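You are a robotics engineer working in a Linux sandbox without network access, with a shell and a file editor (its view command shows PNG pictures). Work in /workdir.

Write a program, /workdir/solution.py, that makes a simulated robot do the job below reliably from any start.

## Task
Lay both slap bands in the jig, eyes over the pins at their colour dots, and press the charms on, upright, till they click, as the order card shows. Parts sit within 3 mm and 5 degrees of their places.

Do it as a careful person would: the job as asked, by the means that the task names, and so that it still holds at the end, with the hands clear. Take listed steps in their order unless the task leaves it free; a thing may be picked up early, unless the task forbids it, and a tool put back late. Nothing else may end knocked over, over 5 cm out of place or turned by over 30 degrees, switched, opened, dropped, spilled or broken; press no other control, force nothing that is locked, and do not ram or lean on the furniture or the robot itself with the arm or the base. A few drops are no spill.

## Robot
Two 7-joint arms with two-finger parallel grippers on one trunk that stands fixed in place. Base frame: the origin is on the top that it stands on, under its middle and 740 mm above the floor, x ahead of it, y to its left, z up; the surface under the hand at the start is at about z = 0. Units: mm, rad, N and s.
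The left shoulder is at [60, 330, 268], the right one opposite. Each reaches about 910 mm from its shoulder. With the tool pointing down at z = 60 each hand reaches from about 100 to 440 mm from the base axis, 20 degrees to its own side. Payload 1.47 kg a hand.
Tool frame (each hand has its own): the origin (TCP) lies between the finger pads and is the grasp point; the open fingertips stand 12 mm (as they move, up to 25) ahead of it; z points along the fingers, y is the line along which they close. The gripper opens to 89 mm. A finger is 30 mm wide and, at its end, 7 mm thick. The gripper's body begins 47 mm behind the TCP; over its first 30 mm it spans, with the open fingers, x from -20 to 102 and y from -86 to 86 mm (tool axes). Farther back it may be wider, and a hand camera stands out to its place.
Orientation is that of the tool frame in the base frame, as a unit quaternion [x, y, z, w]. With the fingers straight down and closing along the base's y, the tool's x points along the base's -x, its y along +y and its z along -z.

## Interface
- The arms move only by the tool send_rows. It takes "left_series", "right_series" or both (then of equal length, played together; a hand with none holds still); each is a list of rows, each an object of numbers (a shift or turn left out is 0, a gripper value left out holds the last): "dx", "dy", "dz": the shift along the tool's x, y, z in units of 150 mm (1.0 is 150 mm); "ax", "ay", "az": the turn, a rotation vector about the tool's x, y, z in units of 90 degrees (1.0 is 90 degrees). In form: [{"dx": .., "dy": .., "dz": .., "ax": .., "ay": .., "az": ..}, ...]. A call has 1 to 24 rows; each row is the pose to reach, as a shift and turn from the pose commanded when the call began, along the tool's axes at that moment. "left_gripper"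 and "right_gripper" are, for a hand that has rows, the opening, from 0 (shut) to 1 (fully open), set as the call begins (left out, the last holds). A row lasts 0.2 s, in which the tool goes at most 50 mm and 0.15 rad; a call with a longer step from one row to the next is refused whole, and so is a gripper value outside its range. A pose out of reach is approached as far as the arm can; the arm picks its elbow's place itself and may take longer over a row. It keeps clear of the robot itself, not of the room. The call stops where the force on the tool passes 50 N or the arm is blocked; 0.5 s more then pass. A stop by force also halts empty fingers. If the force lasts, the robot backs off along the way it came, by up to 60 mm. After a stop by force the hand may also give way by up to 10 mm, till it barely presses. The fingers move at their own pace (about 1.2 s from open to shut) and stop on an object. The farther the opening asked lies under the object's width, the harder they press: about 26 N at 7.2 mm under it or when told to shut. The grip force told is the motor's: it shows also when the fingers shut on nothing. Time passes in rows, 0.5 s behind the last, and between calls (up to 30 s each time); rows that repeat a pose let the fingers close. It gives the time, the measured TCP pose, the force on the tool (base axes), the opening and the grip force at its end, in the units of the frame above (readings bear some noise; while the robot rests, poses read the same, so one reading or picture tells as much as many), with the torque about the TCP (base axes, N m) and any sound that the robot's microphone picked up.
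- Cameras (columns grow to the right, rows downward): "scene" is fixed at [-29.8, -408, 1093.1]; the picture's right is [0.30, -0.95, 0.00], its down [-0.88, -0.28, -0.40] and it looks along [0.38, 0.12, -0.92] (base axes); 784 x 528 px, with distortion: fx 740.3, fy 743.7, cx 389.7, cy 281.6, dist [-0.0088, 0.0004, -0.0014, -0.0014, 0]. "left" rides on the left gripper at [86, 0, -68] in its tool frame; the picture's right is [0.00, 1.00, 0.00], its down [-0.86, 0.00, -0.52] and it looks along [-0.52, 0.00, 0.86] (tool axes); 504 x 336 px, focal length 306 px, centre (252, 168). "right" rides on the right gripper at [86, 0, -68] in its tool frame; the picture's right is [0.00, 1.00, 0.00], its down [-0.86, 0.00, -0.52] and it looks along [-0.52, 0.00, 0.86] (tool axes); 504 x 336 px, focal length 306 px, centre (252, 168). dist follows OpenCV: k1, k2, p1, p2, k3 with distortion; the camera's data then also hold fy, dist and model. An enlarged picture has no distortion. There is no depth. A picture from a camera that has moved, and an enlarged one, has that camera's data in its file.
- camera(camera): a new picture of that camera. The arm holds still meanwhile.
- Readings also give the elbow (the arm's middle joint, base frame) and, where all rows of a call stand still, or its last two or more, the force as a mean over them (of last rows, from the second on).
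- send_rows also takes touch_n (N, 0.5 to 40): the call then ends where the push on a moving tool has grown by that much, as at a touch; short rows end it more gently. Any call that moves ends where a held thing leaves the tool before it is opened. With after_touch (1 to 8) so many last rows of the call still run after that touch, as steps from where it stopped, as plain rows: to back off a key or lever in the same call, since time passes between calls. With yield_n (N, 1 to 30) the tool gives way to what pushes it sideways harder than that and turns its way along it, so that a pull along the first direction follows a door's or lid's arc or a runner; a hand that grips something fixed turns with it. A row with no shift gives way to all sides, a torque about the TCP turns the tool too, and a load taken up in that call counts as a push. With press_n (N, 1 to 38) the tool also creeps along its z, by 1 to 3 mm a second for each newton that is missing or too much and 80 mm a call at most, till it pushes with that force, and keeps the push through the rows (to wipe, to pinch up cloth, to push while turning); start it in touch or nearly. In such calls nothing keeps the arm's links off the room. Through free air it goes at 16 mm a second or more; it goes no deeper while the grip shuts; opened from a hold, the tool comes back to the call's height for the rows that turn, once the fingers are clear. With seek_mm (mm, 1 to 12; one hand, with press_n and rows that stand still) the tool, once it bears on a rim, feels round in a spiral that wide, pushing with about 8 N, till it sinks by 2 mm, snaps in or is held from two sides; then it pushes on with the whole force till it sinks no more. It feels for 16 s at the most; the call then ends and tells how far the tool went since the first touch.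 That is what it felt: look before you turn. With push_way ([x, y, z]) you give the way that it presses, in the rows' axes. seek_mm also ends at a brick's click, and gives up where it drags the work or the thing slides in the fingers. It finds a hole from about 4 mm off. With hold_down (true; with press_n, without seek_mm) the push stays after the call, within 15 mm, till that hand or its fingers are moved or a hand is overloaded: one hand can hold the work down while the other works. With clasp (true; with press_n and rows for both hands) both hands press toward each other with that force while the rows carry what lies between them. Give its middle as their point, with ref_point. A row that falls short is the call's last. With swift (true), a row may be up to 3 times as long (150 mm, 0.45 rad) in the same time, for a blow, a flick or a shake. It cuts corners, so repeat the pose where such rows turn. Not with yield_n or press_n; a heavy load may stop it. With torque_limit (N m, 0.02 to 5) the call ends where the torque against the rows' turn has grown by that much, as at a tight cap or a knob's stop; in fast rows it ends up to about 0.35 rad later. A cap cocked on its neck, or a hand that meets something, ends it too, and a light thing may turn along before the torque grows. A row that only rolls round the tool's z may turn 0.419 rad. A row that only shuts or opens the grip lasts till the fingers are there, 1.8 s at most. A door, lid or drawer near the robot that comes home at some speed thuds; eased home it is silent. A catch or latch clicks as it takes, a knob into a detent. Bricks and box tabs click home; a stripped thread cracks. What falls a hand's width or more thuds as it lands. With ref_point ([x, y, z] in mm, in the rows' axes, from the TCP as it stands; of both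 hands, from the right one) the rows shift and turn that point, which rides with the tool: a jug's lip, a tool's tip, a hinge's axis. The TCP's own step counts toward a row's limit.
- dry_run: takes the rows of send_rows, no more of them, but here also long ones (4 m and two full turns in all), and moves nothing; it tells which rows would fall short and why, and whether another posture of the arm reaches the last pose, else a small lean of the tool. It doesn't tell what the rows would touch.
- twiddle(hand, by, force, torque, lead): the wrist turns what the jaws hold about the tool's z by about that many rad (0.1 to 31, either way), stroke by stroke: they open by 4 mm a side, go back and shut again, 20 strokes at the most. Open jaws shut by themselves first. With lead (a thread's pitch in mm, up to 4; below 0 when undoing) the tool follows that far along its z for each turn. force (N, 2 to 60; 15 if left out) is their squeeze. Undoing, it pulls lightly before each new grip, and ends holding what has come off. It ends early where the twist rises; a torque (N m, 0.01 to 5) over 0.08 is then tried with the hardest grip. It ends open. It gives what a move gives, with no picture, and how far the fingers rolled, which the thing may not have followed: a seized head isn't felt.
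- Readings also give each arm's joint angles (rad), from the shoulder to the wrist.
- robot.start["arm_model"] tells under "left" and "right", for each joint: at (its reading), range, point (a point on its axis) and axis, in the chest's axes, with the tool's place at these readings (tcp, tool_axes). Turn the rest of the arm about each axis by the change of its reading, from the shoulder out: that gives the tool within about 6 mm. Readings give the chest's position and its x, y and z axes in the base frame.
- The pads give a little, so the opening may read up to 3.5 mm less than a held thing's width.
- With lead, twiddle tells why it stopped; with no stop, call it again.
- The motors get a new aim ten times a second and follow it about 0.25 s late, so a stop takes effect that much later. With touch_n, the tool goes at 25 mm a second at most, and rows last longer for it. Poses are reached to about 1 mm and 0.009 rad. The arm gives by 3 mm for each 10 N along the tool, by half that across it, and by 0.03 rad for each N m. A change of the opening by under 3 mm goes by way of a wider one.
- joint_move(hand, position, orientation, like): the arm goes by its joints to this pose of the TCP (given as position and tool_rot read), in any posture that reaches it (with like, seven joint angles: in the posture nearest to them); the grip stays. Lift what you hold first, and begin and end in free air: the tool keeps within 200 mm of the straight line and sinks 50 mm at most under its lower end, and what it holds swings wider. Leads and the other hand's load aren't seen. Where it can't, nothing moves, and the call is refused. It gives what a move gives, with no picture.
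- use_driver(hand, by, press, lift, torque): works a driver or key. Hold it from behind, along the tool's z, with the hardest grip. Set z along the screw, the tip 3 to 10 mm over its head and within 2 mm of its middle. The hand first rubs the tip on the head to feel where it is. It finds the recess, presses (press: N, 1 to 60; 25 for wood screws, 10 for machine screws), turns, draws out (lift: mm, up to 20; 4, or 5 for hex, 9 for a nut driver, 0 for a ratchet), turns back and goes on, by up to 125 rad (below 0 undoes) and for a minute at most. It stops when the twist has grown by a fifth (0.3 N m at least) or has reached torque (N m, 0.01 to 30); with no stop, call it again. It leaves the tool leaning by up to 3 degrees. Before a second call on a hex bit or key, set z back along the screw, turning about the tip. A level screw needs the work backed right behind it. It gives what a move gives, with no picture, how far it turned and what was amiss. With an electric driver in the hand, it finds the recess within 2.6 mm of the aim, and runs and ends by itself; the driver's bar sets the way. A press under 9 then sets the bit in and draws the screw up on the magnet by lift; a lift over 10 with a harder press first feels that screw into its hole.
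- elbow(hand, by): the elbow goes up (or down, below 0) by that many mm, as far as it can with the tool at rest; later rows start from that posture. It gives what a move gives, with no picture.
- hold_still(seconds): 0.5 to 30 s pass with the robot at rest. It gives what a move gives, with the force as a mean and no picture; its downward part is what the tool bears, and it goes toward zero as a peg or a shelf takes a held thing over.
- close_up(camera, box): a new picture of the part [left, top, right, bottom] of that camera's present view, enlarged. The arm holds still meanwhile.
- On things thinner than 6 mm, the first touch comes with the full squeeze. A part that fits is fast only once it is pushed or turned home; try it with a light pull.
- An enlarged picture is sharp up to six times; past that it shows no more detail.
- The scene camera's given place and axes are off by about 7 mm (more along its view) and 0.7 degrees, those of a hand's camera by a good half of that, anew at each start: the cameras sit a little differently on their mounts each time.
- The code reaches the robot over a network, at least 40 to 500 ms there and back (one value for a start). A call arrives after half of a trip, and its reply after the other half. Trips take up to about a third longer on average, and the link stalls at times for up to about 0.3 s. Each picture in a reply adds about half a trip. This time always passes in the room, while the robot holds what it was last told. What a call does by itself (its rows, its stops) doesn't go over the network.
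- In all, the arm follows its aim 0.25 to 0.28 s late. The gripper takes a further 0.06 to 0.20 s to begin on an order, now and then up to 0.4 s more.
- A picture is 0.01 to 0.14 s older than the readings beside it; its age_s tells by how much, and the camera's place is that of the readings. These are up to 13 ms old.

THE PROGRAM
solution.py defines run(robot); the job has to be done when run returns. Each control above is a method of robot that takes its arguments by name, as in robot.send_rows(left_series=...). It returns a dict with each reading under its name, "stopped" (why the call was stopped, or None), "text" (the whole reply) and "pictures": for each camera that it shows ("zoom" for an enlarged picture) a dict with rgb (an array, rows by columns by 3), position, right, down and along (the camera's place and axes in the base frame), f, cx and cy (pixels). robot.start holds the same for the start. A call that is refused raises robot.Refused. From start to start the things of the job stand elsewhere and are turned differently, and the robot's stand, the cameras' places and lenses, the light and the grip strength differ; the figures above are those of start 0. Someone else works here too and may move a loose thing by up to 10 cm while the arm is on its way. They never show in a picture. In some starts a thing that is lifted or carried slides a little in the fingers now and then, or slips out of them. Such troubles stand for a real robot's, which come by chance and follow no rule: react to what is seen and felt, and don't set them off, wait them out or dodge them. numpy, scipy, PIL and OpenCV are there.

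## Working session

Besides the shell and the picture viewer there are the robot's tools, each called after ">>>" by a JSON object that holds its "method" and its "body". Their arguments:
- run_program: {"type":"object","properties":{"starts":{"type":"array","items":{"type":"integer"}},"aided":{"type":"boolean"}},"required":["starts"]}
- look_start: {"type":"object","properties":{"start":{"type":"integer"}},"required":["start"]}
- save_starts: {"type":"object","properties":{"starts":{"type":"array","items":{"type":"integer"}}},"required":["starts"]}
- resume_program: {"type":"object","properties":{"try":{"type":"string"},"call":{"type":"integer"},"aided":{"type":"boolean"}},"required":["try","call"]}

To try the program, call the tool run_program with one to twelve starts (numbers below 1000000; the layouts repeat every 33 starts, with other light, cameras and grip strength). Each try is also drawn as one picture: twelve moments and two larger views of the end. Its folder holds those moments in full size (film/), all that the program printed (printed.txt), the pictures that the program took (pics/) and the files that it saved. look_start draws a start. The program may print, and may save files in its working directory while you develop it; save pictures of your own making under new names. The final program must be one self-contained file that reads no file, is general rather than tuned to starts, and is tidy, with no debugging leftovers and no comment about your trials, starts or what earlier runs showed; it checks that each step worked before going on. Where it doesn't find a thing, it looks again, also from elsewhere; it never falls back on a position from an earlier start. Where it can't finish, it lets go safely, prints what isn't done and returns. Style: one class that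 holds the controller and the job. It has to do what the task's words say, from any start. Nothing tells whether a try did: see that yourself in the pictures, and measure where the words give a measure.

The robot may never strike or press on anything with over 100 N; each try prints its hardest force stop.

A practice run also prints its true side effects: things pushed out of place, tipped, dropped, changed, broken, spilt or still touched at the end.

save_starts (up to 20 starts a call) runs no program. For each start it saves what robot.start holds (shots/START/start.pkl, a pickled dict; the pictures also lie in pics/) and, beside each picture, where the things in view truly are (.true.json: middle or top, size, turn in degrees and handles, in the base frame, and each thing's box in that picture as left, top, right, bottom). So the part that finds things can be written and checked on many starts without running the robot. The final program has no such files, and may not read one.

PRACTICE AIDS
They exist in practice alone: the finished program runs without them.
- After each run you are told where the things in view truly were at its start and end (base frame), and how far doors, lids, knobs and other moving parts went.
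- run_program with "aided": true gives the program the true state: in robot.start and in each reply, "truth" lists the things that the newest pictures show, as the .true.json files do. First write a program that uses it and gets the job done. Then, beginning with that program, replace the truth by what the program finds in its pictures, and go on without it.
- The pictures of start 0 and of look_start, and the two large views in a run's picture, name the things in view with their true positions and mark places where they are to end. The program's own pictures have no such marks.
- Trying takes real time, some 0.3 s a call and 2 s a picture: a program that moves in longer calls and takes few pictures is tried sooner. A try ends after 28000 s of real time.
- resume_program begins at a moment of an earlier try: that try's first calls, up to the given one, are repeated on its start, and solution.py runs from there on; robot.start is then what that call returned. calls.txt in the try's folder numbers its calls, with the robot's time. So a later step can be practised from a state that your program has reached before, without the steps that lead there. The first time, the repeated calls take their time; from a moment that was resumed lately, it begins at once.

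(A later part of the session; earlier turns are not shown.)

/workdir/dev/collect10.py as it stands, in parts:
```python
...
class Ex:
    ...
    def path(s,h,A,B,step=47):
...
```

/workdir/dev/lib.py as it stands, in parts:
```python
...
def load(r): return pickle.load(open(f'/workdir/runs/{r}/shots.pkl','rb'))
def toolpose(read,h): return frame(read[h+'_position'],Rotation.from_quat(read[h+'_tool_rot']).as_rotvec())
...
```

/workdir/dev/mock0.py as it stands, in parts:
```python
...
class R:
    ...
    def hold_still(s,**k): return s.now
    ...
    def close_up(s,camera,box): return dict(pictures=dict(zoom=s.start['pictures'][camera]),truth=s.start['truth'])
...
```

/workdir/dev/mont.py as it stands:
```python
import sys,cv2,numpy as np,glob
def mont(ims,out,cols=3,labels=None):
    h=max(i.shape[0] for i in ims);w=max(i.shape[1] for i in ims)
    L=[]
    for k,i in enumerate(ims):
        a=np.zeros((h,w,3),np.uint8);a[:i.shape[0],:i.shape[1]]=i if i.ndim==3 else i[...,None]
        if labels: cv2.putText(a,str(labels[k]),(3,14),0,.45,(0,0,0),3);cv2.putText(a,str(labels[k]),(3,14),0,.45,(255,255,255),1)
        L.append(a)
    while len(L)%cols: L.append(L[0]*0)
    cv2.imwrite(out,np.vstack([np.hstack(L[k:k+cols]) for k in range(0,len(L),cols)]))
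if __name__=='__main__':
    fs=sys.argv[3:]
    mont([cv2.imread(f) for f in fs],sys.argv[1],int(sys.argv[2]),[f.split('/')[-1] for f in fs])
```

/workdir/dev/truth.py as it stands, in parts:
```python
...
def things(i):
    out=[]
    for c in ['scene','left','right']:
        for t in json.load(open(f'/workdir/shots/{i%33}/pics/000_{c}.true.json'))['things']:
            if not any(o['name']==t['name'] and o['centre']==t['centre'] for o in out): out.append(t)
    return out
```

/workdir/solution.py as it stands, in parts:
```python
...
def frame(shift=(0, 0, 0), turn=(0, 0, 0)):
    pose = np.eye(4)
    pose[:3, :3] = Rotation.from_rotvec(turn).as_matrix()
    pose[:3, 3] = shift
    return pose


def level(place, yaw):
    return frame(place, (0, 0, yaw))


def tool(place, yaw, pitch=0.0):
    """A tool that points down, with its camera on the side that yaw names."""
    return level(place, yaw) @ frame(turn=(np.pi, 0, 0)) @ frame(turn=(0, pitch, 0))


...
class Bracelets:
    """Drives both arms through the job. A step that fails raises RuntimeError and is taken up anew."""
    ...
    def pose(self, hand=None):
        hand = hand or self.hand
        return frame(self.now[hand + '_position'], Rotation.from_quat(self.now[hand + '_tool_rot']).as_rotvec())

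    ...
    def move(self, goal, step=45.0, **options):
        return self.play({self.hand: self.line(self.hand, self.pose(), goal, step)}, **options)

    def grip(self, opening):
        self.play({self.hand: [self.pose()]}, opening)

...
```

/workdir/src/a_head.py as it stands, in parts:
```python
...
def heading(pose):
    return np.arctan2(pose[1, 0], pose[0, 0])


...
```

```bash
cd /workdir; cat src/h_job.py; cat dev/lib.py
```

```text
    # ------------------------------------------------------------ taking and leaving things

    def choose(self, plans, opening):
        """The cheapest plan (hand, grasp, release) that the arm agrees to."""
        def cost(plan):
            rolls = [self.roll(plan.hand, pose) for pose in (self.pose(plan.hand), plan.grasp, plan.release)]
            return plan.cost + 0.25 * np.abs(np.diff(rolls)).sum() + 0.6 * (plan.hand != self.hand)

        for plan in sorted(plans, key=cost)[:12]:
            self.use(plan.hand)
            if self.can_travel(plan.grasp, plan.release, opening=opening):
                return plan
        return None

    def take(self, thing, points, grasp, opening, width):
        """Comes down on a thing, shuts the fingers on it and lifts it."""
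        self.move(raised(grasp, 14), 30, opening=opening)
        self.settle(raised(grasp, 14), [(0, 0, 0)], 1.5)
        self.move(grasp, 7, touch_n=5.0)
        if abs(self.pose()[2, 3] - grasp[2, 3]) > 1.2 and not self.now['stopped']:
            self.move(grasp, 7, touch_n=5.0)
        if self.pose()[2, 3] - grasp[2, 3] > 2.5:
            raise RuntimeError('the fingers came down on something')
        self.grip(width - 8)
        self.held = Thing(grasp=inv(self.pose()) @ thing, points=points, width=width, opening=opening)
        self.held.grasp[1, 3] = 0
        self.check_grip()

    def check_grip(self):
        if not -3.6 < self.opening() - self.held.width < 3:
            raise RuntimeError('the thing is not in the fingers')

    def let_go(self):
        self.grip(self.held.opening)
        self.held = None
        self.move(raised(self.pose(), 25), 15)

    def resting(self, held, place, yaw):
        """The tool pose that sets a held thing down on the table at this place."""
        pose = tool((*place, 0), yaw)
        below = carry(pose @ held.grasp, held.points)[:, 2].min()
        return raised(pose, max(0.5 - below, tip_reach(held.width) + 0.5))

    def free_places(self, held, hand, near):
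        """Tool poses that set a held thing down on bare table, those near this point first."""
        places = MAP[::10, ::10].reshape(-1, 2)
        places = places[on_map(self.room, places) > 38]
        others = np.reshape([charm.pose[:2, 3] for charm in self.charms], (-1, 2))
        for place in places[np.argsort(norm(places - near[:2], axis=1))]:
            if (norm(others - place, axis=1) < 50).any():
                continue
            for roll in rad([0, 45, -45, 90, -90, 135, -135]):
                pose = self.resting(held, place, self.bearing(hand, frame((*place, 0))) + roll)
                load = carry(held.grasp, held.points)
                if self.within(hand, pose, held.opening, load) and on_map(self.room, carry(pose, load)).min() > 10:
                    yield pose

    def set_down(self, release):
        """Puts the held thing on the table and returns where it was left."""
        self.travel(raised(release, HOVER - release[2, 3]))
        self.check_grip()
        self.move(raised(release, 20), 30)
        self.move(raised(release, -0.5), 7, touch_n=3.0)
        if self.pose()[2, 3] - release[2, 3] > 6:
            self.room = np.minimum(self.room, norm(MAP - release[:2, 3], axis=2))
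            raise RuntimeError('the place was not free')
        left = self.pose() @ self.held.grasp
        self.let_go()
        return left

    def recover(self):
        """Leaves both hands empty and off the work after a step has failed."""
        for _ in range(3):
            try:
                if self.held and self.opening() < self.held.width - 6 and self.opening() > self.held.width - 10:
                    self.held = None
                if self.held:
                    release = next(self.free_places(self.held, self.hand, self.pose()[:3, 3]), None)
                    if release is not None:
                        self.set_down(release)
                if not self.held:
                    self.move(raised(self.pose(), max(0.0, HOVER - self.pose()[2, 3])))
                    return
            except (RuntimeError, self.robot.Refused) as trouble:
                print('While recovering:', trouble)
        if self.held:
            self.move(raised(self.pose(), -self.pose()[2, 3]), 10, touch_n=3.0)
            self.let_go()

    # ------------------------------------------------------------ bands

    def band_grasps(self, band):
        """Ways to hold a band by its edges; each is the tool pose in the band's frame, with a cost."""
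        below = np.clip(band[2, 3] - BAND_THICK - 0.3, 0, 3.0)
        for x, yaw in product((0, -20, 20, -42, 42, -94), (0, np.pi)):
            if below < 1 or abs(abs(x) - 68) > 23:
                yield tool((x, 0, tip_reach(BAND_WIDTH) - BAND_THICK - below), yaw), abs(x) / 60 + (x * np.cos(yaw) > 0) * 0.3

    def band_plans(self, band, lane, hands=SIDE):
        flat = level(band[:3, 3], heading(band))
        for hand, (hold, cost) in product(hands, self.band_grasps(band)):
            plan = Thing(hand=hand, hold=hold, cost=cost, grasp=flat @ hold, release=self.lane_pose(lane) @ hold)
            if all(self.within(hand, pose, BAND_OPENING) for pose in (plan.grasp, plan.release)):
                yield plan

    def lay_band(self, lane):
        self.find_band(lane)
        if self.band_lies_right(lane, lane.band):
            return
        plan = self.choose(self.band_plans(lane.band, lane), BAND_OPENING)
        if plan is None:
            raise RuntimeError('no hand reaches both the band and its lane')
        self.travel(raised(plan.grasp, 80), BAND_OPENING)
        found = fit([self.look()], BAND, lane.band, (3, 3, 2, .5, .5, 1.5), (5, 3, 2, 1, 0.7))
        if found.score < 0.5:
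            raise RuntimeError('the band is no longer where it was seen')
        grasp = level(found.pose[:3, 3], heading(found.pose)) @ plan.hold
        self.take(found.pose, BAND_LOAD, grasp, BAND_OPENING, BAND_WIDTH)
        for _ in range(3):
            if self.seat_band(lane):
                break
        else:
            raise RuntimeError('the band did not go down over its pin')
        self.let_go()
        if not self.band_lies_right(lane, self.lane_pose(lane)):
            raise RuntimeError('the band does not lie in its lane')

    def seat_band(self, lane):
        """Measures the held band and the jig, then lowers the eye over the pin."""
        views = []
        for ahead in (-10, 90):
            above = raised(self.lane_pose(lane), 75) @ inv(self.held.grasp)
            aside = -np.sign(lane.y) * 36
            self.travel(frame(self.jig[:3, 1] * aside + above[:3, 0] * (ahead - self.held.grasp[0, 3] * -1) * 0.6) @ above)
            views.append(self.look())
            self.check_grip()
        guesses = [self.pose() @ self.held.grasp @ frame((slid, 0, 0)) for slid in (0, -6, 6, -12, 12)]
        band = max((fit(views[-1:], BAND, guess, (3, 1.5, 2, 2, 2, 2), (4, 2.5, 1.5, 1, .7)) for guess in guesses),
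                   key=lambda result: result.score)
        if band.score < 0.5:
            raise RuntimeError('the band is not seen in the hand')
        self.held.grasp = inv(self.tool_of(views[-1])) @ band.pose
        for view in views:
            hide(view, carry(self.tool_of(view) @ self.held.grasp, BAND.parts[0].points), 1.5)
        jig = fit(views, JIG, self.jig, (3, 3, 1, .15, .15, 1), (5, 3, 2, 1, .7))
        if jig.score < 0.5:
            self.jig = None
            raise RuntimeError('the jig is no longer where it was seen')
        seated = jig.pose @ frame((0, lane.y, BAND_THICK)) @ inv(self.held.grasp)
        ends = carry(self.held.grasp, [(EYE_X, 0, 0), (GUIDES[0, 0], 0, 0)])
        self.travel(raised(seated, HOVER - 10 - seated[2, 3]))
        self.move(raised(seated, 11), 15)
        self.settle(raised(seated, 11), ends, 0.45)
        self.move(raised(seated, 1), 3, touch_n=3.0)
        return (carry(self.pose(), ends) - carry(seated, ends))[:, 2].max() < 5.0

    def tool_of(self, view):
        return view.told @ inv(self.mount[view.hand])

    def band_lies_right(self, lane, guess):
        """Looks from two sides whether the band lies flat in its lane, with the eye on the pin."""
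        if norm(guess[:3, 3] - self.lane_pose(lane)[:3, 3]) > 6:
            return False
        views = []
        for distance, turn in ((210, np.pi / 2), (210, -np.pi / 2)):
            self.look_down_on(guess[:3, 3], distance, heading(self.jig) + turn + rad([0, 25, -25, 50, -50]))
            views.append(self.look())
        misses = []
        jig = fit(views, JIG, self.jig, (3, 3, 1, .15, .15, 1), (5, 3, 2, 1, .7))
        band = fit(views, BAND, jig.pose @ frame((0, lane.y, BAND_THICK)), (3, 3, 3, 2, 2, 2), (5, 3, 2, 1, .7))
        misses = carry(inv(jig.pose) @ band.pose, [(EYE_X, 0, 0), (108, 0, 0)]) - [(x, lane.y, BAND_THICK) for x in (EYE_X, 108)]
        print('misses', misses.round(2).tolist())
        lane.done = bool(min(jig.score, band.score) > 0.45 and np.abs(misses).max() < 1.6)
        return lane.done

    # ------------------------------------------------------------ charms

    def obstacles(self, charm):
        others = self.spots[norm(self.spots[:, :2] - charm.pose[:2, 3], axis=1) > 20]
        others = others[norm(others[:, :2] - charm.pose[:2, 3], axis=1) < 60]
        return np.vstack([charm.clutter] + [disc_points(place, BOARD_TOP + CHARM_THICK) for place in others])

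    def charm_grasp(self, charm, yaw, offset):
        """The tool pose that takes a charm with this yaw, the charm this far off the pads' middle."""
        middle = carry(charm.pose, (0, 0, -CHARM_THICK / 2))
        tips = middle[2] - 2.0 if tilt(charm.pose) < LEANING else max(middle[2] - 2.0, BOARD_TOP + 1.5)
        return tool((*middle[:2], tips + tip_reach(CHARM_WIDTH)), yaw) @ frame((-offset, 0, 0))

    def charm_plans(self, charm, slot, hands=SIDE):
        """Ways to take a flat charm and press it on this stud, with the fingers across the band."""
        if tilt(charm.pose) > LEANING:
            return
        seat, near_charm = self.slot_pose(slot), self.obstacles(charm)
        near_stud = np.vstack([disc_points(carry(seat, (x, 0, 0)), seat[2, 3]) for x in (-28, 28)]
                              + [carry(self.jig, guide + lattice((-4, 0, 4), (-3.5, 3.5), [6])) for guide in GUIDES])
        folds = np.arange(charm.design.folds) * 2 * np.pi / charm.design.folds
        for fold, flip, skew, offset in product(folds, (0, np.pi), rad([0, 10, -10]), (0, 6, -6)):
            grasp = self.charm_grasp(charm, heading(charm.pose) + fold + flip + skew, offset)
            release = seat @ inv(level(charm.pose[:3, 3], heading(charm.pose) + fold)) @ grasp
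            if underfoot(grasp, CHARM_OPENING, near_charm) or underfoot(release, CHARM_OPENING, near_stud, 0.5):
                continue
            for hand in hands:
                if self.within(hand, grasp, CHARM_OPENING) and self.within(hand, release, CHARM_OPENING):
                    yield Thing(hand=hand, grasp=grasp, release=release, slot=slot,
                                cost=abs(skew) * 4 + abs(offset) / 8)

    def relay_plans(self, charm, slot):
        """Ways to bring a charm to a free place on the table from which it can be pressed on."""
        obstacles = self.obstacles(charm)
        if tilt(charm.pose) > LEANING:
            yaws = np.arctan2(charm.pose[1, 2], charm.pose[0, 2]) + rad([0, 180, 10, 190, -10, 170])
        else:
            yaws = rad(np.arange(0, 360, 15))
        for hand in SIDE:
            grasps = [(underfoot(grasp, CHARM_OPENING, obstacles) + abs(offset) / 10 + 0.01 * index, grasp)
                      for index, yaw in enumerate(yaws) for offset in (0, 7, -7)
                      for grasp in [self.charm_grasp(charm, yaw, offset)] if self.within(hand, grasp, CHARM_OPENING)]
            for cost, grasp in sorted(grasps, key=lambda entry: entry[0])[:4]:
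                held = Thing(grasp=inv(grasp) @ charm.pose, points=RIM.parts[0].points, width=CHARM_WIDTH, opening=CHARM_OPENING)
                for _, release in zip(range(400), self.free_places(held, hand, (self.jig[:3, 3] + (380, 0, 0)) / 2)):
                    left = release @ held.grasp
                    after = Thing(design=charm.design, pose=level((*left[:2, 3], CHARM_THICK), heading(left)), clutter=np.empty((0, 3)))
                    if any(plan.cost < 0.8 for plan in self.charm_plans(after, slot)):
                        yield Thing(hand=hand, grasp=grasp, release=release, slot=None, cost=cost)
                        break

    def plan_charm(self, charm, slots):
        plans = [plan for slot in slots for plan in self.charm_plans(charm, slot)]
        plan = self.choose(plans, CHARM_OPENING) or self.choose(self.relay_plans(charm, slots[0]), CHARM_OPENING)
        if plan is None:
            raise RuntimeError('no hand can take this charm')
        return plan

    def measure_charm(self, design, point):
        """The charm of this design near a point under the hand, or None."""
        view = self.look(point, 3.0)
        found = [c for c in recognise(view, self.designs, project(view, point)[1]) if c.design is design]
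        if not found:
            return None
        charm = size_up(view, min(found, key=lambda c: norm(c.pixel - project(view, point)[0])))
        charm.clutter = self.clutter(view, charm.pose)
        return charm

    def bring_charm(self, charm, slots):
        """Takes a charm to one of these studs, by way of a free place if need be."""
        for _ in range(6):
            plan = self.plan_charm(charm, slots)
            above = raised(plan.grasp, HOVER - plan.grasp[2, 3])
            if 'model' not in vars(charm) or norm(turn_between(self.pose(), above)) > 0.5 or norm(self.pose()[:3, 3] - above[:3, 3]) > 30:
                self.travel(above, CHARM_OPENING)
                place, charm = charm.pose[:3, 3], self.measure_charm(charm.design, charm.pose[:3, 3])
                if charm is None:
                    return self.search(place)
                continue
            self.take(charm.pose, RIM.parts[0].points, plan.grasp, CHARM_OPENING, CHARM_WIDTH)
            self.spots = self.spots[norm(self.spots[:, :2] - charm.pose[:2, 3], axis=1) > 20]
            if plan.slot:
                return self.press_charm(charm, plan)
            left = self.set_down(plan.release)
            charm = Thing(design=charm.design, pose=level((*left[:2, 3], CHARM_THICK), heading(left)), clutter=np.empty((0, 3)))
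        raise RuntimeError('the charm could not be brought into a good grasp')

    def search(self, place):
        """Looks for charms round a place where one was expected."""
        self.look_down_on(place, 340)
        self.scan(self.look(), place)

    def press_charm(self, charm, plan):
        slot = plan.slot
        seated = plan.release
        for attempt in range(3):
            self.travel(raised(seated, 48))
            self.check_grip()
            guess = self.pose() @ self.held.grasp
            view = self.look(guess[:3, 3], 4.0)
            found = fit([view], charm.model, guess, (2, 1, 1.5, 1.5, 2, 2), (2.0, 1.2, 0.7, 0.5, 0.4))
            print('held', likeness(view, found.pose @ charm.printed, charm.design))
            self.held.grasp = inv(self.tool_of(view)) @ found.pose
            stud = self.slot_pose(slot)
            view = self.look(carry(stud, (0, 0, -10)) + 30 * self.pose()[:3, 0], 1.6)
            hide(view, carry(found.pose, RIM.parts[0].points))
            for other in self.slots:
                if other.done:
                    hide(view, carry(self.slot_pose(other), RIM.parts[0].points), 1.0)
            band = fit([view], BAND, self.lane_pose(slot.lane), (2, 2, 1, .2, .2, .7), (4, 2.5, 1.5, 1, .7))
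            if band.score < 0.4:
                self.jig = None
                raise RuntimeError('the band is no longer where it was laid')
            stud = band.pose @ frame((slot.x, 0, CHARM_THICK))
            fold = 2 * np.pi / charm.design.folds
            turn = np.round(wrap(heading(found.pose) - heading(stud)) / fold) * fold
            seated = level(stud[:3, 3], heading(stud) + turn) @ inv(self.held.grasp)
            self.move(raised(seated, 8), 15)
            self.settle(raised(seated, 8), [self.held.grasp[:3, 3]], 0.5)
            self.snapped = False
            self.move(raised(seated, -5), 3, touch_n=14.0)
            if not self.snapped:
                self.play({self.hand: [self.pose()] * 3}, press_n=20.0, seek_mm=3.0)
            if self.snapped:
                break
        else:
            raise RuntimeError('the charm did not click')
        self.let_go()
        self.move(raised(seated, 48))
        view = self.look(stud[:3, 3], 3.5)
        found = fit([view], charm.model, level(stud[:3, 3], heading(stud) + turn), (2, 2, 2, 1, 1, 4), (2.0, 1.2, 0.7, 0.5, 0.4))
        print('seated', carry(inv(stud), found.pose[:3, 3]).round(2), np.degrees(wrap(heading(found.pose) - heading(stud), fold)).round(1))
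        slot.done = True

    def next_charm(self, slots):
        """Deals with one charm that the order still needs."""
        wanted = [(charm, [slot for slot in slots if slot.design is charm.design]) for charm in self.charms]
        wanted = [entry for entry in wanted if entry[1]]
        if not wanted:
            for slot in slots:
                slot.failures += 1
            return self.survey(for_charms=True)
        charm, slots = min(wanted, key=lambda entry: (norm(entry[0].pose[:2, 3] - self.base[self.hand]) > REACH[1],
                                                      norm(entry[0].pose[:2, 3] - self.jig[:2, 3])))
        self.charms = [other for other in self.charms if other is not charm]
        try:
            self.bring_charm(charm, slots)
        except RuntimeError:
            for slot in slots:
                slot.failures += 1
            raise

    # ------------------------------------------------------------ the whole job

    def step(self):
        """Does the next thing that is missing. Returns False when nothing is left that can be done."""
        lanes = [lane for lane in self.lanes if not lane.done and lane.failures < ATTEMPTS]
        slots = [slot for slot in self.slots if slot.lane.done and not slot.done and slot.failures < ATTEMPTS]
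        if self.jig is None:
            self.find_jig()
        elif not self.slots:
            self.read_card()
        elif len(self.calibrated) < 2:
            self.calibrate(min(set(SIDE) - self.calibrated, key=lambda hand: hand != self.hand))
        elif self.table is None:
            self.map_table()
        elif lanes:
            lanes[0].failures += 1
            self.lay_band(lanes[0])
        elif slots:
            self.next_charm(slots)
        else:
            return False
        return True

    def run(self):
        setbacks = 0
        while setbacks < 8:
            try:
                if not self.step():
                    break
            except (RuntimeError, self.robot.Refused) as trouble:
                print('Setback:', trouble)
                setbacks += 1
                self.recover()
        for hand in SIDE:
            self.park(hand)
        missing = [f'band {index + 1}' for index, lane in enumerate(self.lanes) if not lane.done]
        missing += [f'charm {index % 7 + 1} of band {index // 7 + 1}' for index, slot in enumerate(self.slots) if not slot.done]
        print('Not done: ' + ', '.join(missing) if missing else 'Both bands are laid and all charms are on.')


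def run(robot):
    Bracelets(robot).run()
import sys,pickle,os,glob
sys.path.insert(0,'/workdir/dev')
src=''.join(open(f).read() for f in sorted(glob.glob('/workdir/src/[a-h]_*.py')))
exec(compile(src,'src','exec'),globals())
from mont import mont
np.set_printoptions(precision=2,suppress=True,linewidth=170)
def load(r): return pickle.load(open(f'/workdir/runs/{r}/shots.pkl','rb'))
def toolpose(read,h): return frame(read[h+'_position'],Rotation.from_quat(read[h+'_tool_rot']).as_rotvec())
def vw(s,corr=np.eye(4),fingers=True):
    v=make_view(s['pic'],corr)
    if fingers:
        T=toolpose(s['read'],s['cam'])
        for side in (1,-1): hide(v,carry(T,finger_corners(s['read'][s['cam']+'_width'],side)),3)
    return v
def draw(v,pose=None,model=None,im=None,k=1,col=(0,255,0)):
    if im is None:
        im=(v.rgb[...,::-1]*(0.6+0.4*v.clear[...,None])).astype(np.uint8).copy()
        im=cv2.resize(im,None,fx=k,fy=k,interpolation=cv2.INTER_CUBIC)
    if model is not None:
        for p in model.parts:
            u,_=project(v,carry(pose,trace(v,pose,p)[0]))
            for x,y in (u+.5)*k:
                if 0<=x<im.shape[1] and 0<=y<im.shape[0]: im[int(y),int(x)]=col
    return im
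def six(T): return np.r_[T[:3,3],np.degrees(Rotation.from_matrix(T[:3,:3]).as_rotvec())]
```

```bash
cd /workdir; ls runs/011_start9; wc -l runs/011_start9/log.txt; grep -n "" runs/011_start9/log.txt | sed -n 1,5p | cut -c1-200; grep -n -E "^#3(7[0-9]|8[0-9]|9[0-9]) |^#40[0-9] " -A1 runs/011_start9/log.txt | cut -c1-210 | head -90; cat dev/mont.py; cat dev/truth.py
```

```text
calls.txt
film
film.png
log.txt
pics
printed.txt
rec.pkl
solution.py
798 runs/011_start9/log.txt
1:#1 t1.1 find_jig/survey L2 [462.7, -0.5, 349.9] F[0.1, -1.1, 0.0] w88.8 R2 [383.6, -455.2, 339.9] F[0.1, -0.4, 0.4] w89.0  
2:#2 t6.5 find_jig/survey L24 [384.5, 712.4, 340.9] F[0.4, 0.2, -0.2] w88.8 R24 [384.9, -626.3, 342.3] F[0.0, 0.1, 0.1] w89.0 {'gripper': 1.0} 
3:#3 t9.8 find_jig/survey L13 [384.4, 712.4, 340.9] F[-0.2, -0.2, -0.3] w88.8 R13 [385.5, -711.5, 343.5] F[-1.1, 0.1, -0.1] w89.0 {'gripper': 1.0} 
4:#4 pic find_jig/survey left [0, 0, 504, 336]
5:#5 pic find_jig/survey right [0, 0, 504, 336]
348:#370 t339.7 bring_charm/press_charm R2 [265.4, -72.2, 101.4] F[-0.2, 0.2, -0.3] w31.9  
349:#371 pic bring_charm/press_charm right [174, 122, 318, 218]
350-   fit press_charm charm 265.2 -73.8 33.1 y126.12 t0.4 d[ 0.  -0.2  0.2] s0.93 [1.0, 1.0, 0.8]
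--
352:#374 t344.3 bring_charm/travel R17 [408.9, -418.9, 98.6] F[0.2, 0.1, 0.0] w31.9 {'gripper': 0.36} 
353:#375 pic bring_charm/measure_charm right [163, 100, 331, 212]
354-   charm 8 410.8 -418.8 17.6 y145.28 t0.0 s0.983 rim0.98 k1.048 [ 0.09 -0.11]
355:#377 t347.3 bring_charm/take R3 [411.7, -418.9, 50.3] F[-0.4, 0.5, -0.2] w31.9 {'gripper': 0.36} 
356:#378 t348.6 bring_charm/take R4 [411.2, -419.4, 41.4] F[0.0, 0.7, 0.9] w31.9 {'touch_n': 5.0} ["stopped in row 4 (right hand): the force on the tool changed by as much as was asked; the commanded pose now l
357-Setback: the fingers came down on something
358:#379 t349.9 <module>/recover R3 [409.7, -418.5, 100.9] F[0.4, -1.3, -0.9] w31.9  
359:#382 t354.2 bring_charm/travel R17 [311.1, 147.6, 101.6] F[-0.9, -0.3, 0.7] w31.9 {'gripper': 0.36} 
360:#383 pic bring_charm/measure_charm right [160, 110, 328, 222]
361-   charm 4 308.6 140.7 16.4 y130.12 t0.0 s0.947 rim0.94 k1.162 [0.05 0.06]
362:#385 t356.7 bring_charm/take R3 [307.8, 146.8, 48.0] F[-0.4, 0.4, -0.5] w31.9 {'gripper': 0.36} 
363:#386 t358.0 bring_charm/take R3 [308.0, 145.7, 35.1] F[0.2, -0.6, 0.4] w31.9 {'touch_n': 5.0} 
364:#387 t360.0 take/grip R1 [308.1, 146.0, 35.3] F[0.7, 0.3, 0.6] w19.8 {'gripper': 0.13} 
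365:#389 t363.3 press_charm/travel R13 [265.4, -238.2, 99.7] F[0.0, 0.3, -0.9] w19.8  
366:#390 pic bring_charm/press_charm right [185, 200, 311, 284]
367-   fit press_charm charm 264.2 -244.8 80.6 y126.17 t1.6 d[-0.4  1.9 -0.1] s0.98 [0.9, 1.0, 1.0]
--
369:#391 pic bring_charm/press_charm right [93, 14, 408, 224]
370-   fit press_charm BAND 264.3 -149.2 23.3 y-89.11 t0.0 d[-1.5 -1.4  0.3] s0.97 [1.0, 0.0, 0.0, 0.0, 0.0, 0.0, 0.9, 1.0, 1.0]
371:#392 t365.3 bring_charm/press_charm R4 [266.4, -234.9, 59.6] F[0.0, 0.0, -0.5] w19.8  
372:#393 t366.3 press_charm/settle R2 [264.9, -234.4, 60.5] F[-0.3, 0.3, 0.3] w19.8  
373:#394 t368.2 bring_charm/press_charm R6 [265.7, -235.0, 50.3] F[-0.2, -7.9, 10.4] w19.7 {'touch_n': 14.0} ['heard: snap']
374:#395 t369.8 let_go/grip R1 [265.7, -235.1, 50.3] F[0.1, -0.5, 0.4] w31.9 {'gripper': 0.36} 
375:#396 t371.1 press_charm/let_go R3 [263.7, -234.0, 72.6] F[-0.3, -0.3, 0.2] w31.9  
376:#397 t372.1 bring_charm/press_charm R2 [264.8, -235.4, 99.3] F[-0.3, 0.3, 0.0] w31.9  
377:#398 pic bring_charm/press_charm right [175, 130, 319, 226]
378-   fit press_charm charm 265.2 -241.6 33.9 y112.70 t0.7 d[-0.   0.6  0.5] s0.89 [0.9, 1.0, 0.7]
--
380:#401 t375.2 bring_charm/travel R10 [520.5, 79.5, 96.5] F[1.4, 0.0, 0.6] w31.9 {'gripper': 0.36} 
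381:#402 pic bring_charm/measure_charm right [166, 99, 334, 211]
382-   charm 6 518.5 77.9 10.2 y47.07 t0.0 s0.975 rim0.96 k1.056 [0.08 0.03]
383:#404 t378.0 bring_charm/take R3 [518.1, 77.5, 43.5] F[-0.8, 0.1, -1.0] w31.9 {'gripper': 0.36} 
384:#405 t379.4 bring_charm/take R4 [518.5, 77.0, 29.6] F[0.3, -0.2, -0.3] w31.9 {'touch_n': 5.0} 
385:#406 t381.4 take/grip R1 [518.6, 77.2, 29.8] F[-0.4, -0.5, 0.4] w20.1 {'gripper': 0.13} 
386:#408 t386.3 press_charm/travel R21 [265.6, -131.6, 98.4] F[-0.1, 0.2, 0.3] w20.1  
387:#409 pic bring_charm/press_charm right [185, 188, 311, 272]
388-   fit press_charm charm 264.8 -131.5 78.7 y-89.79 t0.8 d[-0.6 -0.8 -0. ] s0.97 [1.0, 1.0, 0.9, 0.9]
import sys,cv2,numpy as np,glob
def mont(ims,out,cols=3,labels=None):
    h=max(i.shape[0] for i in ims);w=max(i.shape[1] for i in ims)
    L=[]
    for k,i in enumerate(ims):
        a=np.zeros((h,w,3),np.uint8);a[:i.shape[0],:i.shape[1]]=i if i.ndim==3 else i[...,None]
        if labels: cv2.putText(a,str(labels[k]),(3,14),0,.45,(0,0,0),3);cv2.putText(a,str(labels[k]),(3,14),0,.45,(255,255,255),1)
        L.append(a)
    while len(L)%cols: L.append(L[0]*0)
    cv2.imwrite(out,np.vstack([np.hstack(L[k:k+cols]) for k in range(0,len(L),cols)]))
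if __name__=='__main__':
    fs=sys.argv[3:]
    mont([cv2.imread(f) for f in fs],sys.argv[1],int(sys.argv[2]),[f.split('/')[-1] for f in fs])
import json,numpy as np
def things(i):
    out=[]
    for c in ['scene','left','right']:
        for t in json.load(open(f'/workdir/shots/{i%33}/pics/000_{c}.true.json'))['things']:
            if not any(o['name']==t['name'] and o['centre']==t['centre'] for o in out): out.append(t)
    return out
```

```bash
cd /workdir; cat >> dev/lib.py <<'EOF'
def rec(run,want=None):
    """list of (name,kwargs,reply); pictures dropped unless the index is wanted"""
    out=[]
    with open(f'/workdir/runs/{run}/rec.pkl','rb') as f:
        while True:
            try: e=pickle.load(f)
            except Exception: break
            if isinstance(e[2],dict) and want!='all' and len(out) and (want is None or len(out) not in want): e[2].pop('pictures',None)
            out.append(e)
    return out
def state(R,n):
    while not(isinstance(R[n][2],dict) and 'left_position' in R[n][2]): n-=1
    return R[n][2]
def bgr(R,n,cam='zoom'): return np.asarray(R[n][2]['pictures'][cam]['rgb'])[...,::-1].copy()
EOF
cat > /tmp/a.py <<'EOF'
exec(open('/workdir/dev/lib.py').read())
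W=[383,390,398,375,386,387,378,377,394]
R=rec('011_start9',W)
for n in W: print(n,R[n][0],list(R[n][2].get('pictures',{})))
mont([bgr(R,n) for n in (383,390,398,375)]+[bgr(R,378,'right'),bgr(R,387,'right')],'/workdir/v/a.png',3,[383,390,398,375,378,387])
print(R[378][2]['text'])
EOF
python3 /tmp/a.py; grep -E "^held|^seated" runs/011_start9/log.txt | paste -s | cut -c1-1500
```

```text
383 close_up ['zoom']
390 close_up ['zoom']
398 close_up ['zoom']
375 close_up ['zoom']
386 send_rows []
387 send_rows []
378 send_rows []
377 send_rows []
394 send_rows []
held 0.9510467047103778	seated [0.23 0.13 0.19] -0.1	held 0.8464221855608068	seated [-0.14  0.13  0.17] -0.7	held 0.7311398080749408	seated [ 0.38 -0.52  0.49] -14.2	held 0.9149031509005933	seated [0.57 0.56 1.16] -0.2	held 0.9220301842022707	seated [-0.2  -0.22  0.14] -0.1	held 0.8944147669490206	seated [-1.06  0.08 -1.43] -0.0	held 0.9153151458018827	seated [-1.   -0.05 -0.5 ] -0.0	held 0.8581986549453254	seated [ 0.68 -0.15  1.65] 0.2	held 0.9594718890917507	seated [-0.39 -0.32  0.44] -0.2	held 0.8474230418332324	seated [-0.14  0.41  0.2 ] -0.1	held 0.8751771647245639	seated [ 0.76 -0.22  1.03] 0.0	held 0.9479694912115756	seated [-0.78 -0.38  1.72] -0.2	held 0.9421162310010481	seated [-0.04 -0.01  1.41] -0.0	held 0.9364817925624905	seated [-0.3   0.12  2.09] -1.3Traceback (most recent call last):
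  File "/tmp/a.py", line 5, in <module>
    mont([bgr(R,n) for n in (383,390,398,375)]+[bgr(R,378,'right'),bgr(R,387,'right')],'/workdir/v/a.png',3,[383,390,398,375,378,387])
                                                ~~~^^^^^^^^^^^^^^^
  File "<string>", line 39, in bgr
KeyError: 'right'
```

```bash
cd /workdir; cat > /tmp/a.py <<'EOF'
exec(open('/workdir/dev/lib.py').read())
W=[383,390,398,375,391]
R=rec('011_start9',W)
mont([bgr(R,n) for n in W],'/workdir/v/a.png',3,W)
print(R[378][2]['text'])
EOF
python3 /tmp/a.py
```

```text
time: 348.6
left_position: [109.0, 719.7, 300.2]
left_tool_rot: [0.866, 0.501, 0.0, -0.001]
left_wrist_force: [0.4, -0.3, -0.5]
left_moment: [-0.01, 0.01, -0.02]
left_width: 88.8
left_gripper_force: 0.1
left_joint angles: [-2.786, 1.276, 2.187, 2.028, -1.002, 1.946, 0.497]
left_elbow: [-178.7, 462.4, 383.8]
right_position: [411.2, -419.4, 41.4]
right_tool_rot: [0.954, -0.301, -0.001, -0.001]
right_wrist_force: [0.0, 0.7, 0.9]
right_moment: [0.0, -0.01, -0.02]
right_width: 31.9
right_gripper_force: 0.1
right_joint angles: [-0.236, 0.035, -0.014, 2.639, 0.007, 0.469, 0.354]
right_elbow: [121.9, -344.8, 560.7]
right joints allow a turn about the tool's z of: [2.618, -3.316]
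chest position: [0.0, -0.0, 267.9]
chest axes: [[1.0, 0.0, 0.0], [0.0, 1.0, 0.0], [0.0, 0.0, 1.0]]
stopped in row 4 (right hand): the force on the tool changed by as much as was asked; the commanded pose now lies on the row's line, as far along as the tool got
```

View /workdir/v/a.png

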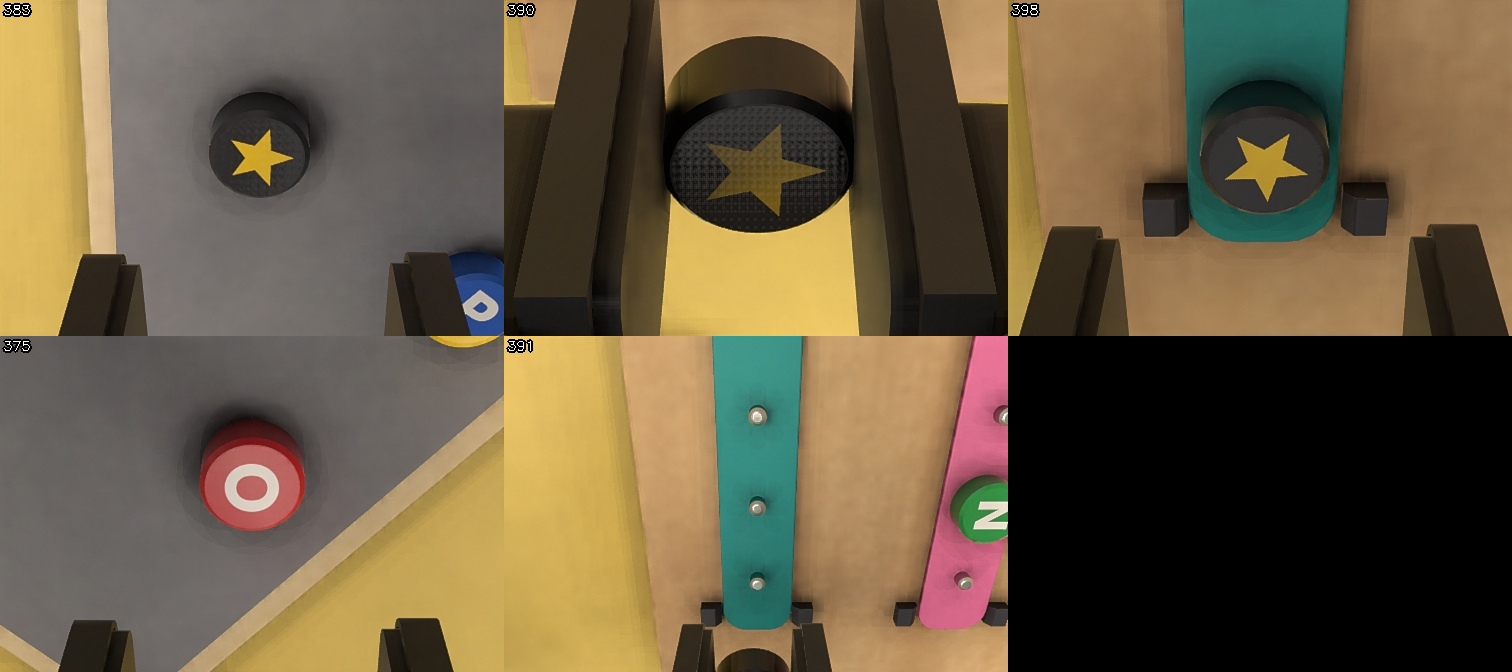

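```bash
cd /workdir; cat runs/011_start9/printed.txt | head -20; ls runs/011_start9/film runs/011_start9/pics | head -30; cat > /tmp/a.py <<'EOF'
exec(open('/workdir/dev/lib.py').read())
R=rec('011_start9')
for n,(name,k,r) in enumerate(R):
    if name=='send_rows' and k.get('touch_n')==14:
        h='left' if 'left_series' in k else 'right'
        p=state(R,n-1)
        print(n,h,r[h+'_position'],r[h+'_wrist_force'],r[h+'_moment'],r[h+'_width'],round(np.degrees(heading(toolpose(r,h))),2),round(np.degrees(heading(toolpose(p,h))),2),r['stopped'] and r['stopped'][:20], R[n+1][2][h+'_moment'])
EOF
python3 /tmp/a.py; python3 - <<'EOF'
import sys;sys.path.insert(0,'/workdir/dev')
from truth import things
for t in things(9): print({k:v for k,v in t.items() if k!='box'})
EOF
```

```text
Setback: the move ended early: stopped in row 4 (right hand): the held thing left the tool; the commanded pose is now the measured one
Setback: the fingers came down on something
Setback: the move ended early: stopped in row 11 (left hand): the held thing left the tool; the commanded pose is now the measured one
Both bands are laid and all charms are on.
real 1829 sim 750.5

runs/011_start9/film:
00_0s.png
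01_36s.png
02_74s.png
03_100s.png
04_147s.png
05_182s.png
06_255s.png
07_315s.png
08_441s.png
09_548s.png
10_711s.png
11_751s.png

runs/011_start9/pics:
000_left.json
000_left.png
000_right.json
000_right.png
000_scene.json
000_scene.png
005_zoom.json
005_zoom.png
006_zoom.json
006_zoom.png
009_zoom.json
009_zoom.png
010_zoom.json
010_zoom.png
012_zoom.json
347 right [338.1, -213.9, 51.6] [-0.3, -3.0, 2.2] [-0.02, 0.04, 0.02] 20.3 90.16 90.81 stopped in row 6 (ri [-0.01, -0.02, 0.01]
367 right [265.6, -72.2, 51.8] [1.9, -0.5, -1.2] [0.03, -0.05, 0.0] 20.0 90.8 91.45 stopped in row 6 (ri [-0.03, -0.02, 0.01]
394 right [265.7, -235.0, 50.3] [-0.2, -7.9, 10.4] [-0.19, 0.06, 0.0] 19.7 90.63 91.28 None [-0.01, 0.01, 0.0]
413 right [266.7, -127.8, 52.7] [1.4, -0.2, 1.6] [0.03, -0.03, -0.01] 20.1 -89.35 -88.86 stopped in row 6 (ri [0.04, 0.01, -0.01]
446 right [338.7, -74.6, 52.3] [0.3, 0.3, 1.8] [-0.02, -0.04, 0.03] 19.9 -89.35 -89.19 stopped in row 6 (ri [0.01, -0.02, 0.01]
464 right [338.6, -185.2, 52.8] [0.4, -0.3, 1.0] [-0.02, -0.04, 0.01] 20.0 -89.19 -89.19 stopped in row 6 (ri [-0.01, 0.01, -0.01]
482 right [338.3, -129.0, 51.9] [1.3, -2.1, 0.0] [-0.03, -0.03, 0.02] 20.2 -88.87 -89.03 stopped in row 6 (ri [0.01, -0.02, 0.0]
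503 right [266.1, -183.8, 52.6] [2.3, -4.0, 0.3] [-0.09, -0.08, 0.01] 19.7 -89.51 -89.35 stopped in row 6 (ri [-0.02, -0.01, 0.05]
524 right [337.9, -102.0, 51.0] [3.2, 0.0, 1.0] [0.02, -0.04, 0.0] 19.9 90.97 90.48 stopped in row 6 (ri [-0.01, -0.01, 0.0]
543 right [267.8, -156.6, 53.8] [0.3, -0.9, 1.1] [0.05, 0.01, 0.0] 20.0 -88.54 -88.55 stopped in row 6 (ri [0.0, 0.02, 0.02]
580 right [338.2, -234.6, 51.6] [1.3, -3.0, 1.2] [-0.05, -0.02, 0.03] 20.2 -89.35 -89.19 stopped in row 6 (ri [0.0, -0.01, -0.01]
613 right [266.7, -102.1, 50.6] [-0.4, -0.1, 1.1] [0.01, 0.02, 0.01] 20.1 90.32 90.32 stopped in row 5 (ri [0.01, 0.02, 0.04]
751 left [337.7, -159.1, 53.1] [-1.1, 2.4, 9.8] [0.05, 0.06, 0.02] 20.0 90.0 90.4 None [0.02, -0.01, -0.01]
776 right [265.4, -214.4, 52.7] [2.7, -0.5, 0.2] [0.02, -0.02, 0.02] 20.2 90.81 90.81 stopped in row 6 (ri [0.0, 0.01, 0.03]
{'name': 'band jig', 'centre': [303.0, -150.0, 14.0], 'size': [280.0, 150.0, 28.0], 'yaw': -90.0, 'tilt': 0, 'foot_top_z': [0.0, 28.0]}
{'name': 'slap band', 'centre': [214.0, 166.0, 18.0], 'size': [230.0, 25.0, 3.0], 'yaw': -87.0, 'tilt': 0, 'foot_top_z': [16.0, 19.0]}
{'name': 'slap band', 'centre': [225.0, -472.0, 18.0], 'size': [230.0, 25.0, 3.0], 'yaw': -93.0, 'tilt': 0, 'foot_top_z': [16.0, 19.0]}
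{'name': 'heart charm', 'centre': [310.0, -581.0, 5.0], 'size': [20.0, 20.0, 10.0], 'yaw': 81.0, 'tilt': 0, 'foot_top_z': [0.0, 10.0]}
{'name': 'letter m charm', 'centre': [535.0, 252.0, 5.0], 'size': [20.0, 20.0, 10.0], 'yaw': 144.0, 'tilt': 0, 'foot_top_z': [0.0, 10.0]}
{'name': 'letter a charm', 'centre': [469.0, -535.0, 12.0], 'size': [20.0, 20.0, 10.0], 'yaw': -1.0, 'tilt': 0, 'foot_top_z': [7.0, 17.0]}
{'name': 'letter m charm', 'centre': [357.0, 207.0, 12.0], 'size': [20.0, 20.0, 10.0], 'yaw': -130.0, 'tilt': 0, 'foot_top_z': [7.0, 17.0]}
{'name': 'letter a charm', 'centre': [297.0, -496.0, 5.0], 'size': [20.0, 20.0, 10.0], 'yaw': -110.0, 'tilt': 0, 'foot_top_z': [0.0, 10.0]}
{'name': 'letter n charm', 'centre': [485.0, -62.0, 5.0], 'size': [20.0, 20.0, 10.0], 'yaw': -70.0, 'tilt': 0, 'foot_top_z': [0.0, 10.0]}
{'name': 'heart charm', 'centre': [492.0, -415.0, 12.0], 'size': [20.0, 20.0, 10.0], 'yaw': 66.0, 'tilt': 0, 'foot_top_z': [7.0, 17.0]}
{'name': 'star charm', 'centre': [310.0, 141.0, 12.0], 'size': [20.0, 20.0, 10.0], 'yaw': -87.0, 'tilt': 0, 'foot_top_z': [7.0, 17.0]}
{'name': 'letter b charm', 'centre': [447.0, -600.0, 9.0], 'size': [20.0, 20.0, 10.0], 'yaw': 40.0, 'tilt': 31, 'foot_top_z': [-3.0, 20.0]}
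{'name': 'letter r charm', 'centre': [520.0, 77.0, 5.0], 'size': [20.0, 20.0, 10.0], 'yaw': 46.0, 'tilt': 0, 'foot_top_z': [0.0, 10.0]}
{'name': 'letter a charm', 'centre': [421.0, -471.0, 12.0], 'size': [20.0, 20.0, 10.0], 'yaw': -57.0, 'tilt': 0, 'foot_top_z': [7.0, 17.0]}
{'name': 'letter v charm', 'centre': [303.0, 208.0, 12.0], 'size': [20.0, 20.0, 10.0], 'yaw': -64.0, 'tilt': 0, 'foot_top_z': [7.0, 17.0]}
{'name': 'letter o charm', 'centre': [412.0, -420.0, 12.0], 'size': [20.0, 20.0, 10.0], 'yaw': -35.0, 'tilt': 0, 'foot_top_z': [7.0, 17.0]}
```

```bash
cd /workdir; grep -n "seat " runs/011_start9/log.txt | cut -c1-200; cat > dev/x_twist.py <<'EOF'

def run(robot):
    j=Bracelets.__new__(Bracelets);j.robot=robot;j.hand='right';j.base={'left':np.array([60,330.]),'right':np.array([60,-330.])};j.snapped=False
    print(list(robot.start.keys()))
    j.now=robot.hold_still(seconds=0.5)
    def rep(tag):
        r=j.now;print(tag,r['right_position'],round(np.degrees(heading(j.pose())),1),r['right_wrist_force'],r['right_moment'],r['right_width'],(r['stopped'] or '')[:40],[l for l in r['text'].split('\n') if 'heard' in l])
    def truth(tag):
        r=robot.close_up(camera='right',box=[126,112,378,280])
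        print(tag,[(t['name'][-12:-6],t['centre'],t['yaw'],t['tilt']) for t in r.get('truth',[]) if 'charm' in t['name'] and abs(t['centre'][2]-28)<60 and abs(t['centre'][0]-300)<60 and t['centre'][1]<-200])
    truth('0')
    c=np.array([265.6,-241.6,0])
    def at(z,turn=0): return frame(c)@level((0,0,0),rad(turn))@frame(-c)@tool((265.6,-238,z),rad(90.8))
    j.move(at(62),20);j.move(at(54),5,touch_n=5);rep('down')
    j.grip(12);rep('grip');truth('1')
    for a in (3,6,9,12,15):
        j.move(at(54,a),torque_limit=0.6);rep(f'turn{a}');truth('t')
    j.grip(32);rep('open');j.move(at(95,15),15);truth('2')
    j.move(at(62),20);j.move(at(54),5,touch_n=5);j.grip(12);rep('grip')
    for a in (4,8,12):
        j.move(at(54,a),torque_limit=0.6);rep(f'turn{a}');truth('t')
    j.grip(32);rep('open');j.move(at(95,12),15);truth('3')
    j.move(at(62),20);j.move(at(54),5,touch_n=5);j.grip(12);rep('grip')
    for z in (56,58,60,63,66,72):
        j.move(at(z),3,touch_n=25);rep(f'pull{z}');truth('p')
EOF
cat src/[a-h]_*.py dev/x_twist.py > solution.py
```

```text
51:   fit calibrate JIG 301.9 -149.8 19.8 y-89.21 t0.0 d[-4.7  1.  -0.2] s0.90 [0.8, 0.9, 0.9, 0.9, 0.9, 0.9, 1.0] seat -0.5 4.7 -3.6 y-0.25 t0.6
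70:   fit calibrate JIG 301.6 -150.5 19.8 y-89.71 t0.0 d[ 0.7 -0.3 -0.2] s0.90 [0.9, 0.9, 0.9, 0.9, 0.9, 0.9, 0.9] seat -0.3 0.5 -1.1 y-0.10 t0.5
```

>>> {"method": "resume_program", "body": {"try": "011_start9", "call": 397, "aided": true}}

```text
start 9: the program ran to its end; ended at 399 s after 46 calls; force stops 1, the hardest at 56 N; side effects: none; picture: runs/012_start9/film.png
truly, at the start (base frame, mm): band jig middle [303.0, -150.0, 14.0], turned -90.0 degrees; slap band middle [214.0, 166.0, 18.0], turned -87.0 degrees; slap band middle [225.0, -472.0, 18.0], turned -93.0 degrees; heart charm middle [310.0, -581.0, 5.0], turned 81.0 degrees; letter m charm middle [535.0, 252.0, 5.0], turned 144.0 degrees; letter a charm middle [469.0, -535.0, 12.0], turned -1.0 degrees; letter m charm middle [357.0, 207.0, 12.0], turned -130.0 degrees; letter a charm middle [297.0, -496.0, 5.0], turned -110.0 degrees; letter n charm middle [485.0, -62.0, 5.0], turned -70.0 degrees; heart charm middle [492.0, -415.0, 12.0], turned 66.0 degrees; star charm middle [310.0, 141.0, 12.0], turned -87.0 degrees; letter b charm middle [447.0, -600.0, 9.0], turned 40.0 degrees; letter r charm middle [520.0, 77.0, 5.0], turned 46.0 degrees; letter a charm middle [421.0, -471.0, 12.0], turned -57.0 degrees; letter v charm middle [303.0, 208.0, 12.0], turned -64.0 degrees; letter o charm middle [412.0, -420.0, 12.0], turned -35.0 degrees
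truly, at the end (base frame, mm): band jig middle [303.0, -150.0, 14.0], turned -90.0 degrees; slap band middle [338.0, -150.0, 22.0], turned -90.0 degrees; slap band middle [302.0, -158.0, 24.0], turned -93.0 degrees; heart charm middle [310.0, -581.0, 5.0], turned 81.0 degrees; letter m charm middle [535.0, 252.0, 5.0], turned 144.0 degrees; letter a charm middle [469.0, -535.0, 12.0], turned -1.0 degrees; letter m charm middle [357.0, 208.0, 12.0], turned -130.0 degrees; letter a charm middle [297.0, -496.0, 5.0], turned -110.0 degrees; letter n charm middle [485.0, -62.0, 5.0], turned -70.0 degrees; heart charm middle [492.0, -415.0, 12.0], turned 66.0 degrees; star charm middle [314.0, 141.0, 12.0], turned -86.0 degrees; letter b charm middle [447.0, -600.0, 9.0], turned 40.0 degrees; letter r charm middle [520.0, 77.0, 5.0], turned 46.0 degrees; letter a charm middle [421.0, -471.0, 12.0], turned -57.0 degrees; letter v charm middle [303.0, 208.0, 12.0], turned -64.0 degrees; letter o charm middle [412.0, -420.0, 12.0], turned -35.0 degrees
7 [-0.8, 0.3, 0.1] [-0.01, -0.03, 0.02] 12.3  []
t [('heart', [310.0, -581.0, 5.0], 81.0, 0), ('tter a', [297.0, -496.0, 5.0], -110.0, 0)]
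turn12 [264.9, -237.9, 54.2] 103.2 [-0.9, 0.1, -0.3] [0.03, 0.01, 0.01] 12.3  []
t [('heart', [310.0, -581.0, 5.0], 81.0, 0), ('tter a', [297.0, -496.0, 5.0], -110.0, 0)]
turn15 [264.4, -238.1, 53.7] 105.4 [-0.1, 0.2, 0.2] [-0.01, 0.01, -0.01] 12.3  []
t [('heart', [310.0, -581.0, 5.0], 81.0, 0), ('tter a', [297.0, -496.0, 5.0], -110.0, 0)]
open [264.5, -238.1, 53.7] 105.4 [0.9, -0.1, 1.6] [0.03, 0.0, 0.0] 32.5  []
2 [('heart', [310.0, -581.0, 5.0], 81.0, 0), ('tter a', [297.0, -496.0, 5.0], -110.0, 0)]
grip [265.6, -238.0, 54.0] 91.0 [-0.9, -0.1, -0.5] [0.01, -0.02, 0.02] 12.5  []
turn4 [264.8, -238.2, 54.1] 94.6 [0.3, 0.2, 0.1] [0.03, -0.05, 0.03] 12.5  []
t [('heart', [310.0, -581.0, 5.0], 81.0, 0), ('tter a', [297.0, -496.0, 5.0], -110.0, 0)]
turn8 [265.4, -238.4, 53.9] 98.8 [0.3, -0.2, 0.3] [-0.01, -0.02, -0.02] 12.5  []
t [('heart', [310.0, -581.0, 5.0], 81.0, 0), ('tter a', [297.0, -496.0, 5.0], -110.0, 0)]
turn12 [264.8, -236.9, 54.0] 103.1 [0.1, 0.5, -0.1] [-0.01, -0.01, 0.0] 12.5  []
t [('heart', [310.0, -581.0, 5.0], 81.0, 0), ('tter a', [297.0, -496.0, 5.0], -110.0, 0)]
open [264.8, -236.8, 53.9] 103.1 [0.0, -0.3, 0.6] [0.0, 0.0, 0.03] 32.6  []
3 [('heart', [310.0, -581.0, 5.0], 81.0, 0), ('tter a', [297.0, -496.0, 5.0], -110.0, 0)]
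grip [266.3, -238.8, 55.1] 90.6 [0.7, -0.4, -0.5] [0.05, -0.02, 0.02] 12.6  []
pull56 [266.2, -237.6, 55.2] 91.1 [0.1, -0.6, -0.8] [0.0, 0.02, 0.0] 12.6  []
p [('heart', [310.0, -581.0, 5.0], 81.0, 0), ('tter a', [297.0, -496.0, 5.0], -110.0, 0)]
pull58 [265.9, -237.7, 57.6] 90.5 [0.0, 0.4, 0.8] [-0.03, -0.04, 0.0] 12.6  []
p [('heart', [310.0, -581.0, 5.0], 81.0, 0), ('tter a', [297.0, -496.0, 5.0], -110.0, 0)]
pull60 [264.5, -238.2, 59.5] 91.1 [-0.6, -0.3, 0.5] [0.02, 0.02, 0.0] 12.6  []
p [('heart', [310.0, -581.0, 5.0], 81.0, 0), ('tter a', [297.0, -496.0, 5.0], -110.0, 0)]
pull63 [266.4, -238.3, 63.1] 90.6 [0.1, 0.0, -0.6] [-0.05, 0.03, 0.01] 12.6  []
p [('heart', [310.0, -581.0, 5.0], 81.0, 0), ('tter a', [297.0, -496.0, 5.0], -110.0, 0)]
pull66 [265.9, -238.8, 66.3] 90.6 [0.1, 0.1, 0.1] [-0.01, -0.03, -0.01] 12.6  []
p [('heart', [310.0, -581.0, 5.0], 81.0, 0), ('tter a', [297.0, -496.0, 5.0], -110.0, 0)]
pull72 [264.8, -237.9, 71.6] 90.6 [-0.1, -0.2, 0.3] [0.0, -0.01, 0.01] 12.6  []
p [('heart', [310.0, -581.0, 5.0], 81.0, 0), ('tter a', [297.0, -496.0, 5.0], -110.0, 0)]
```

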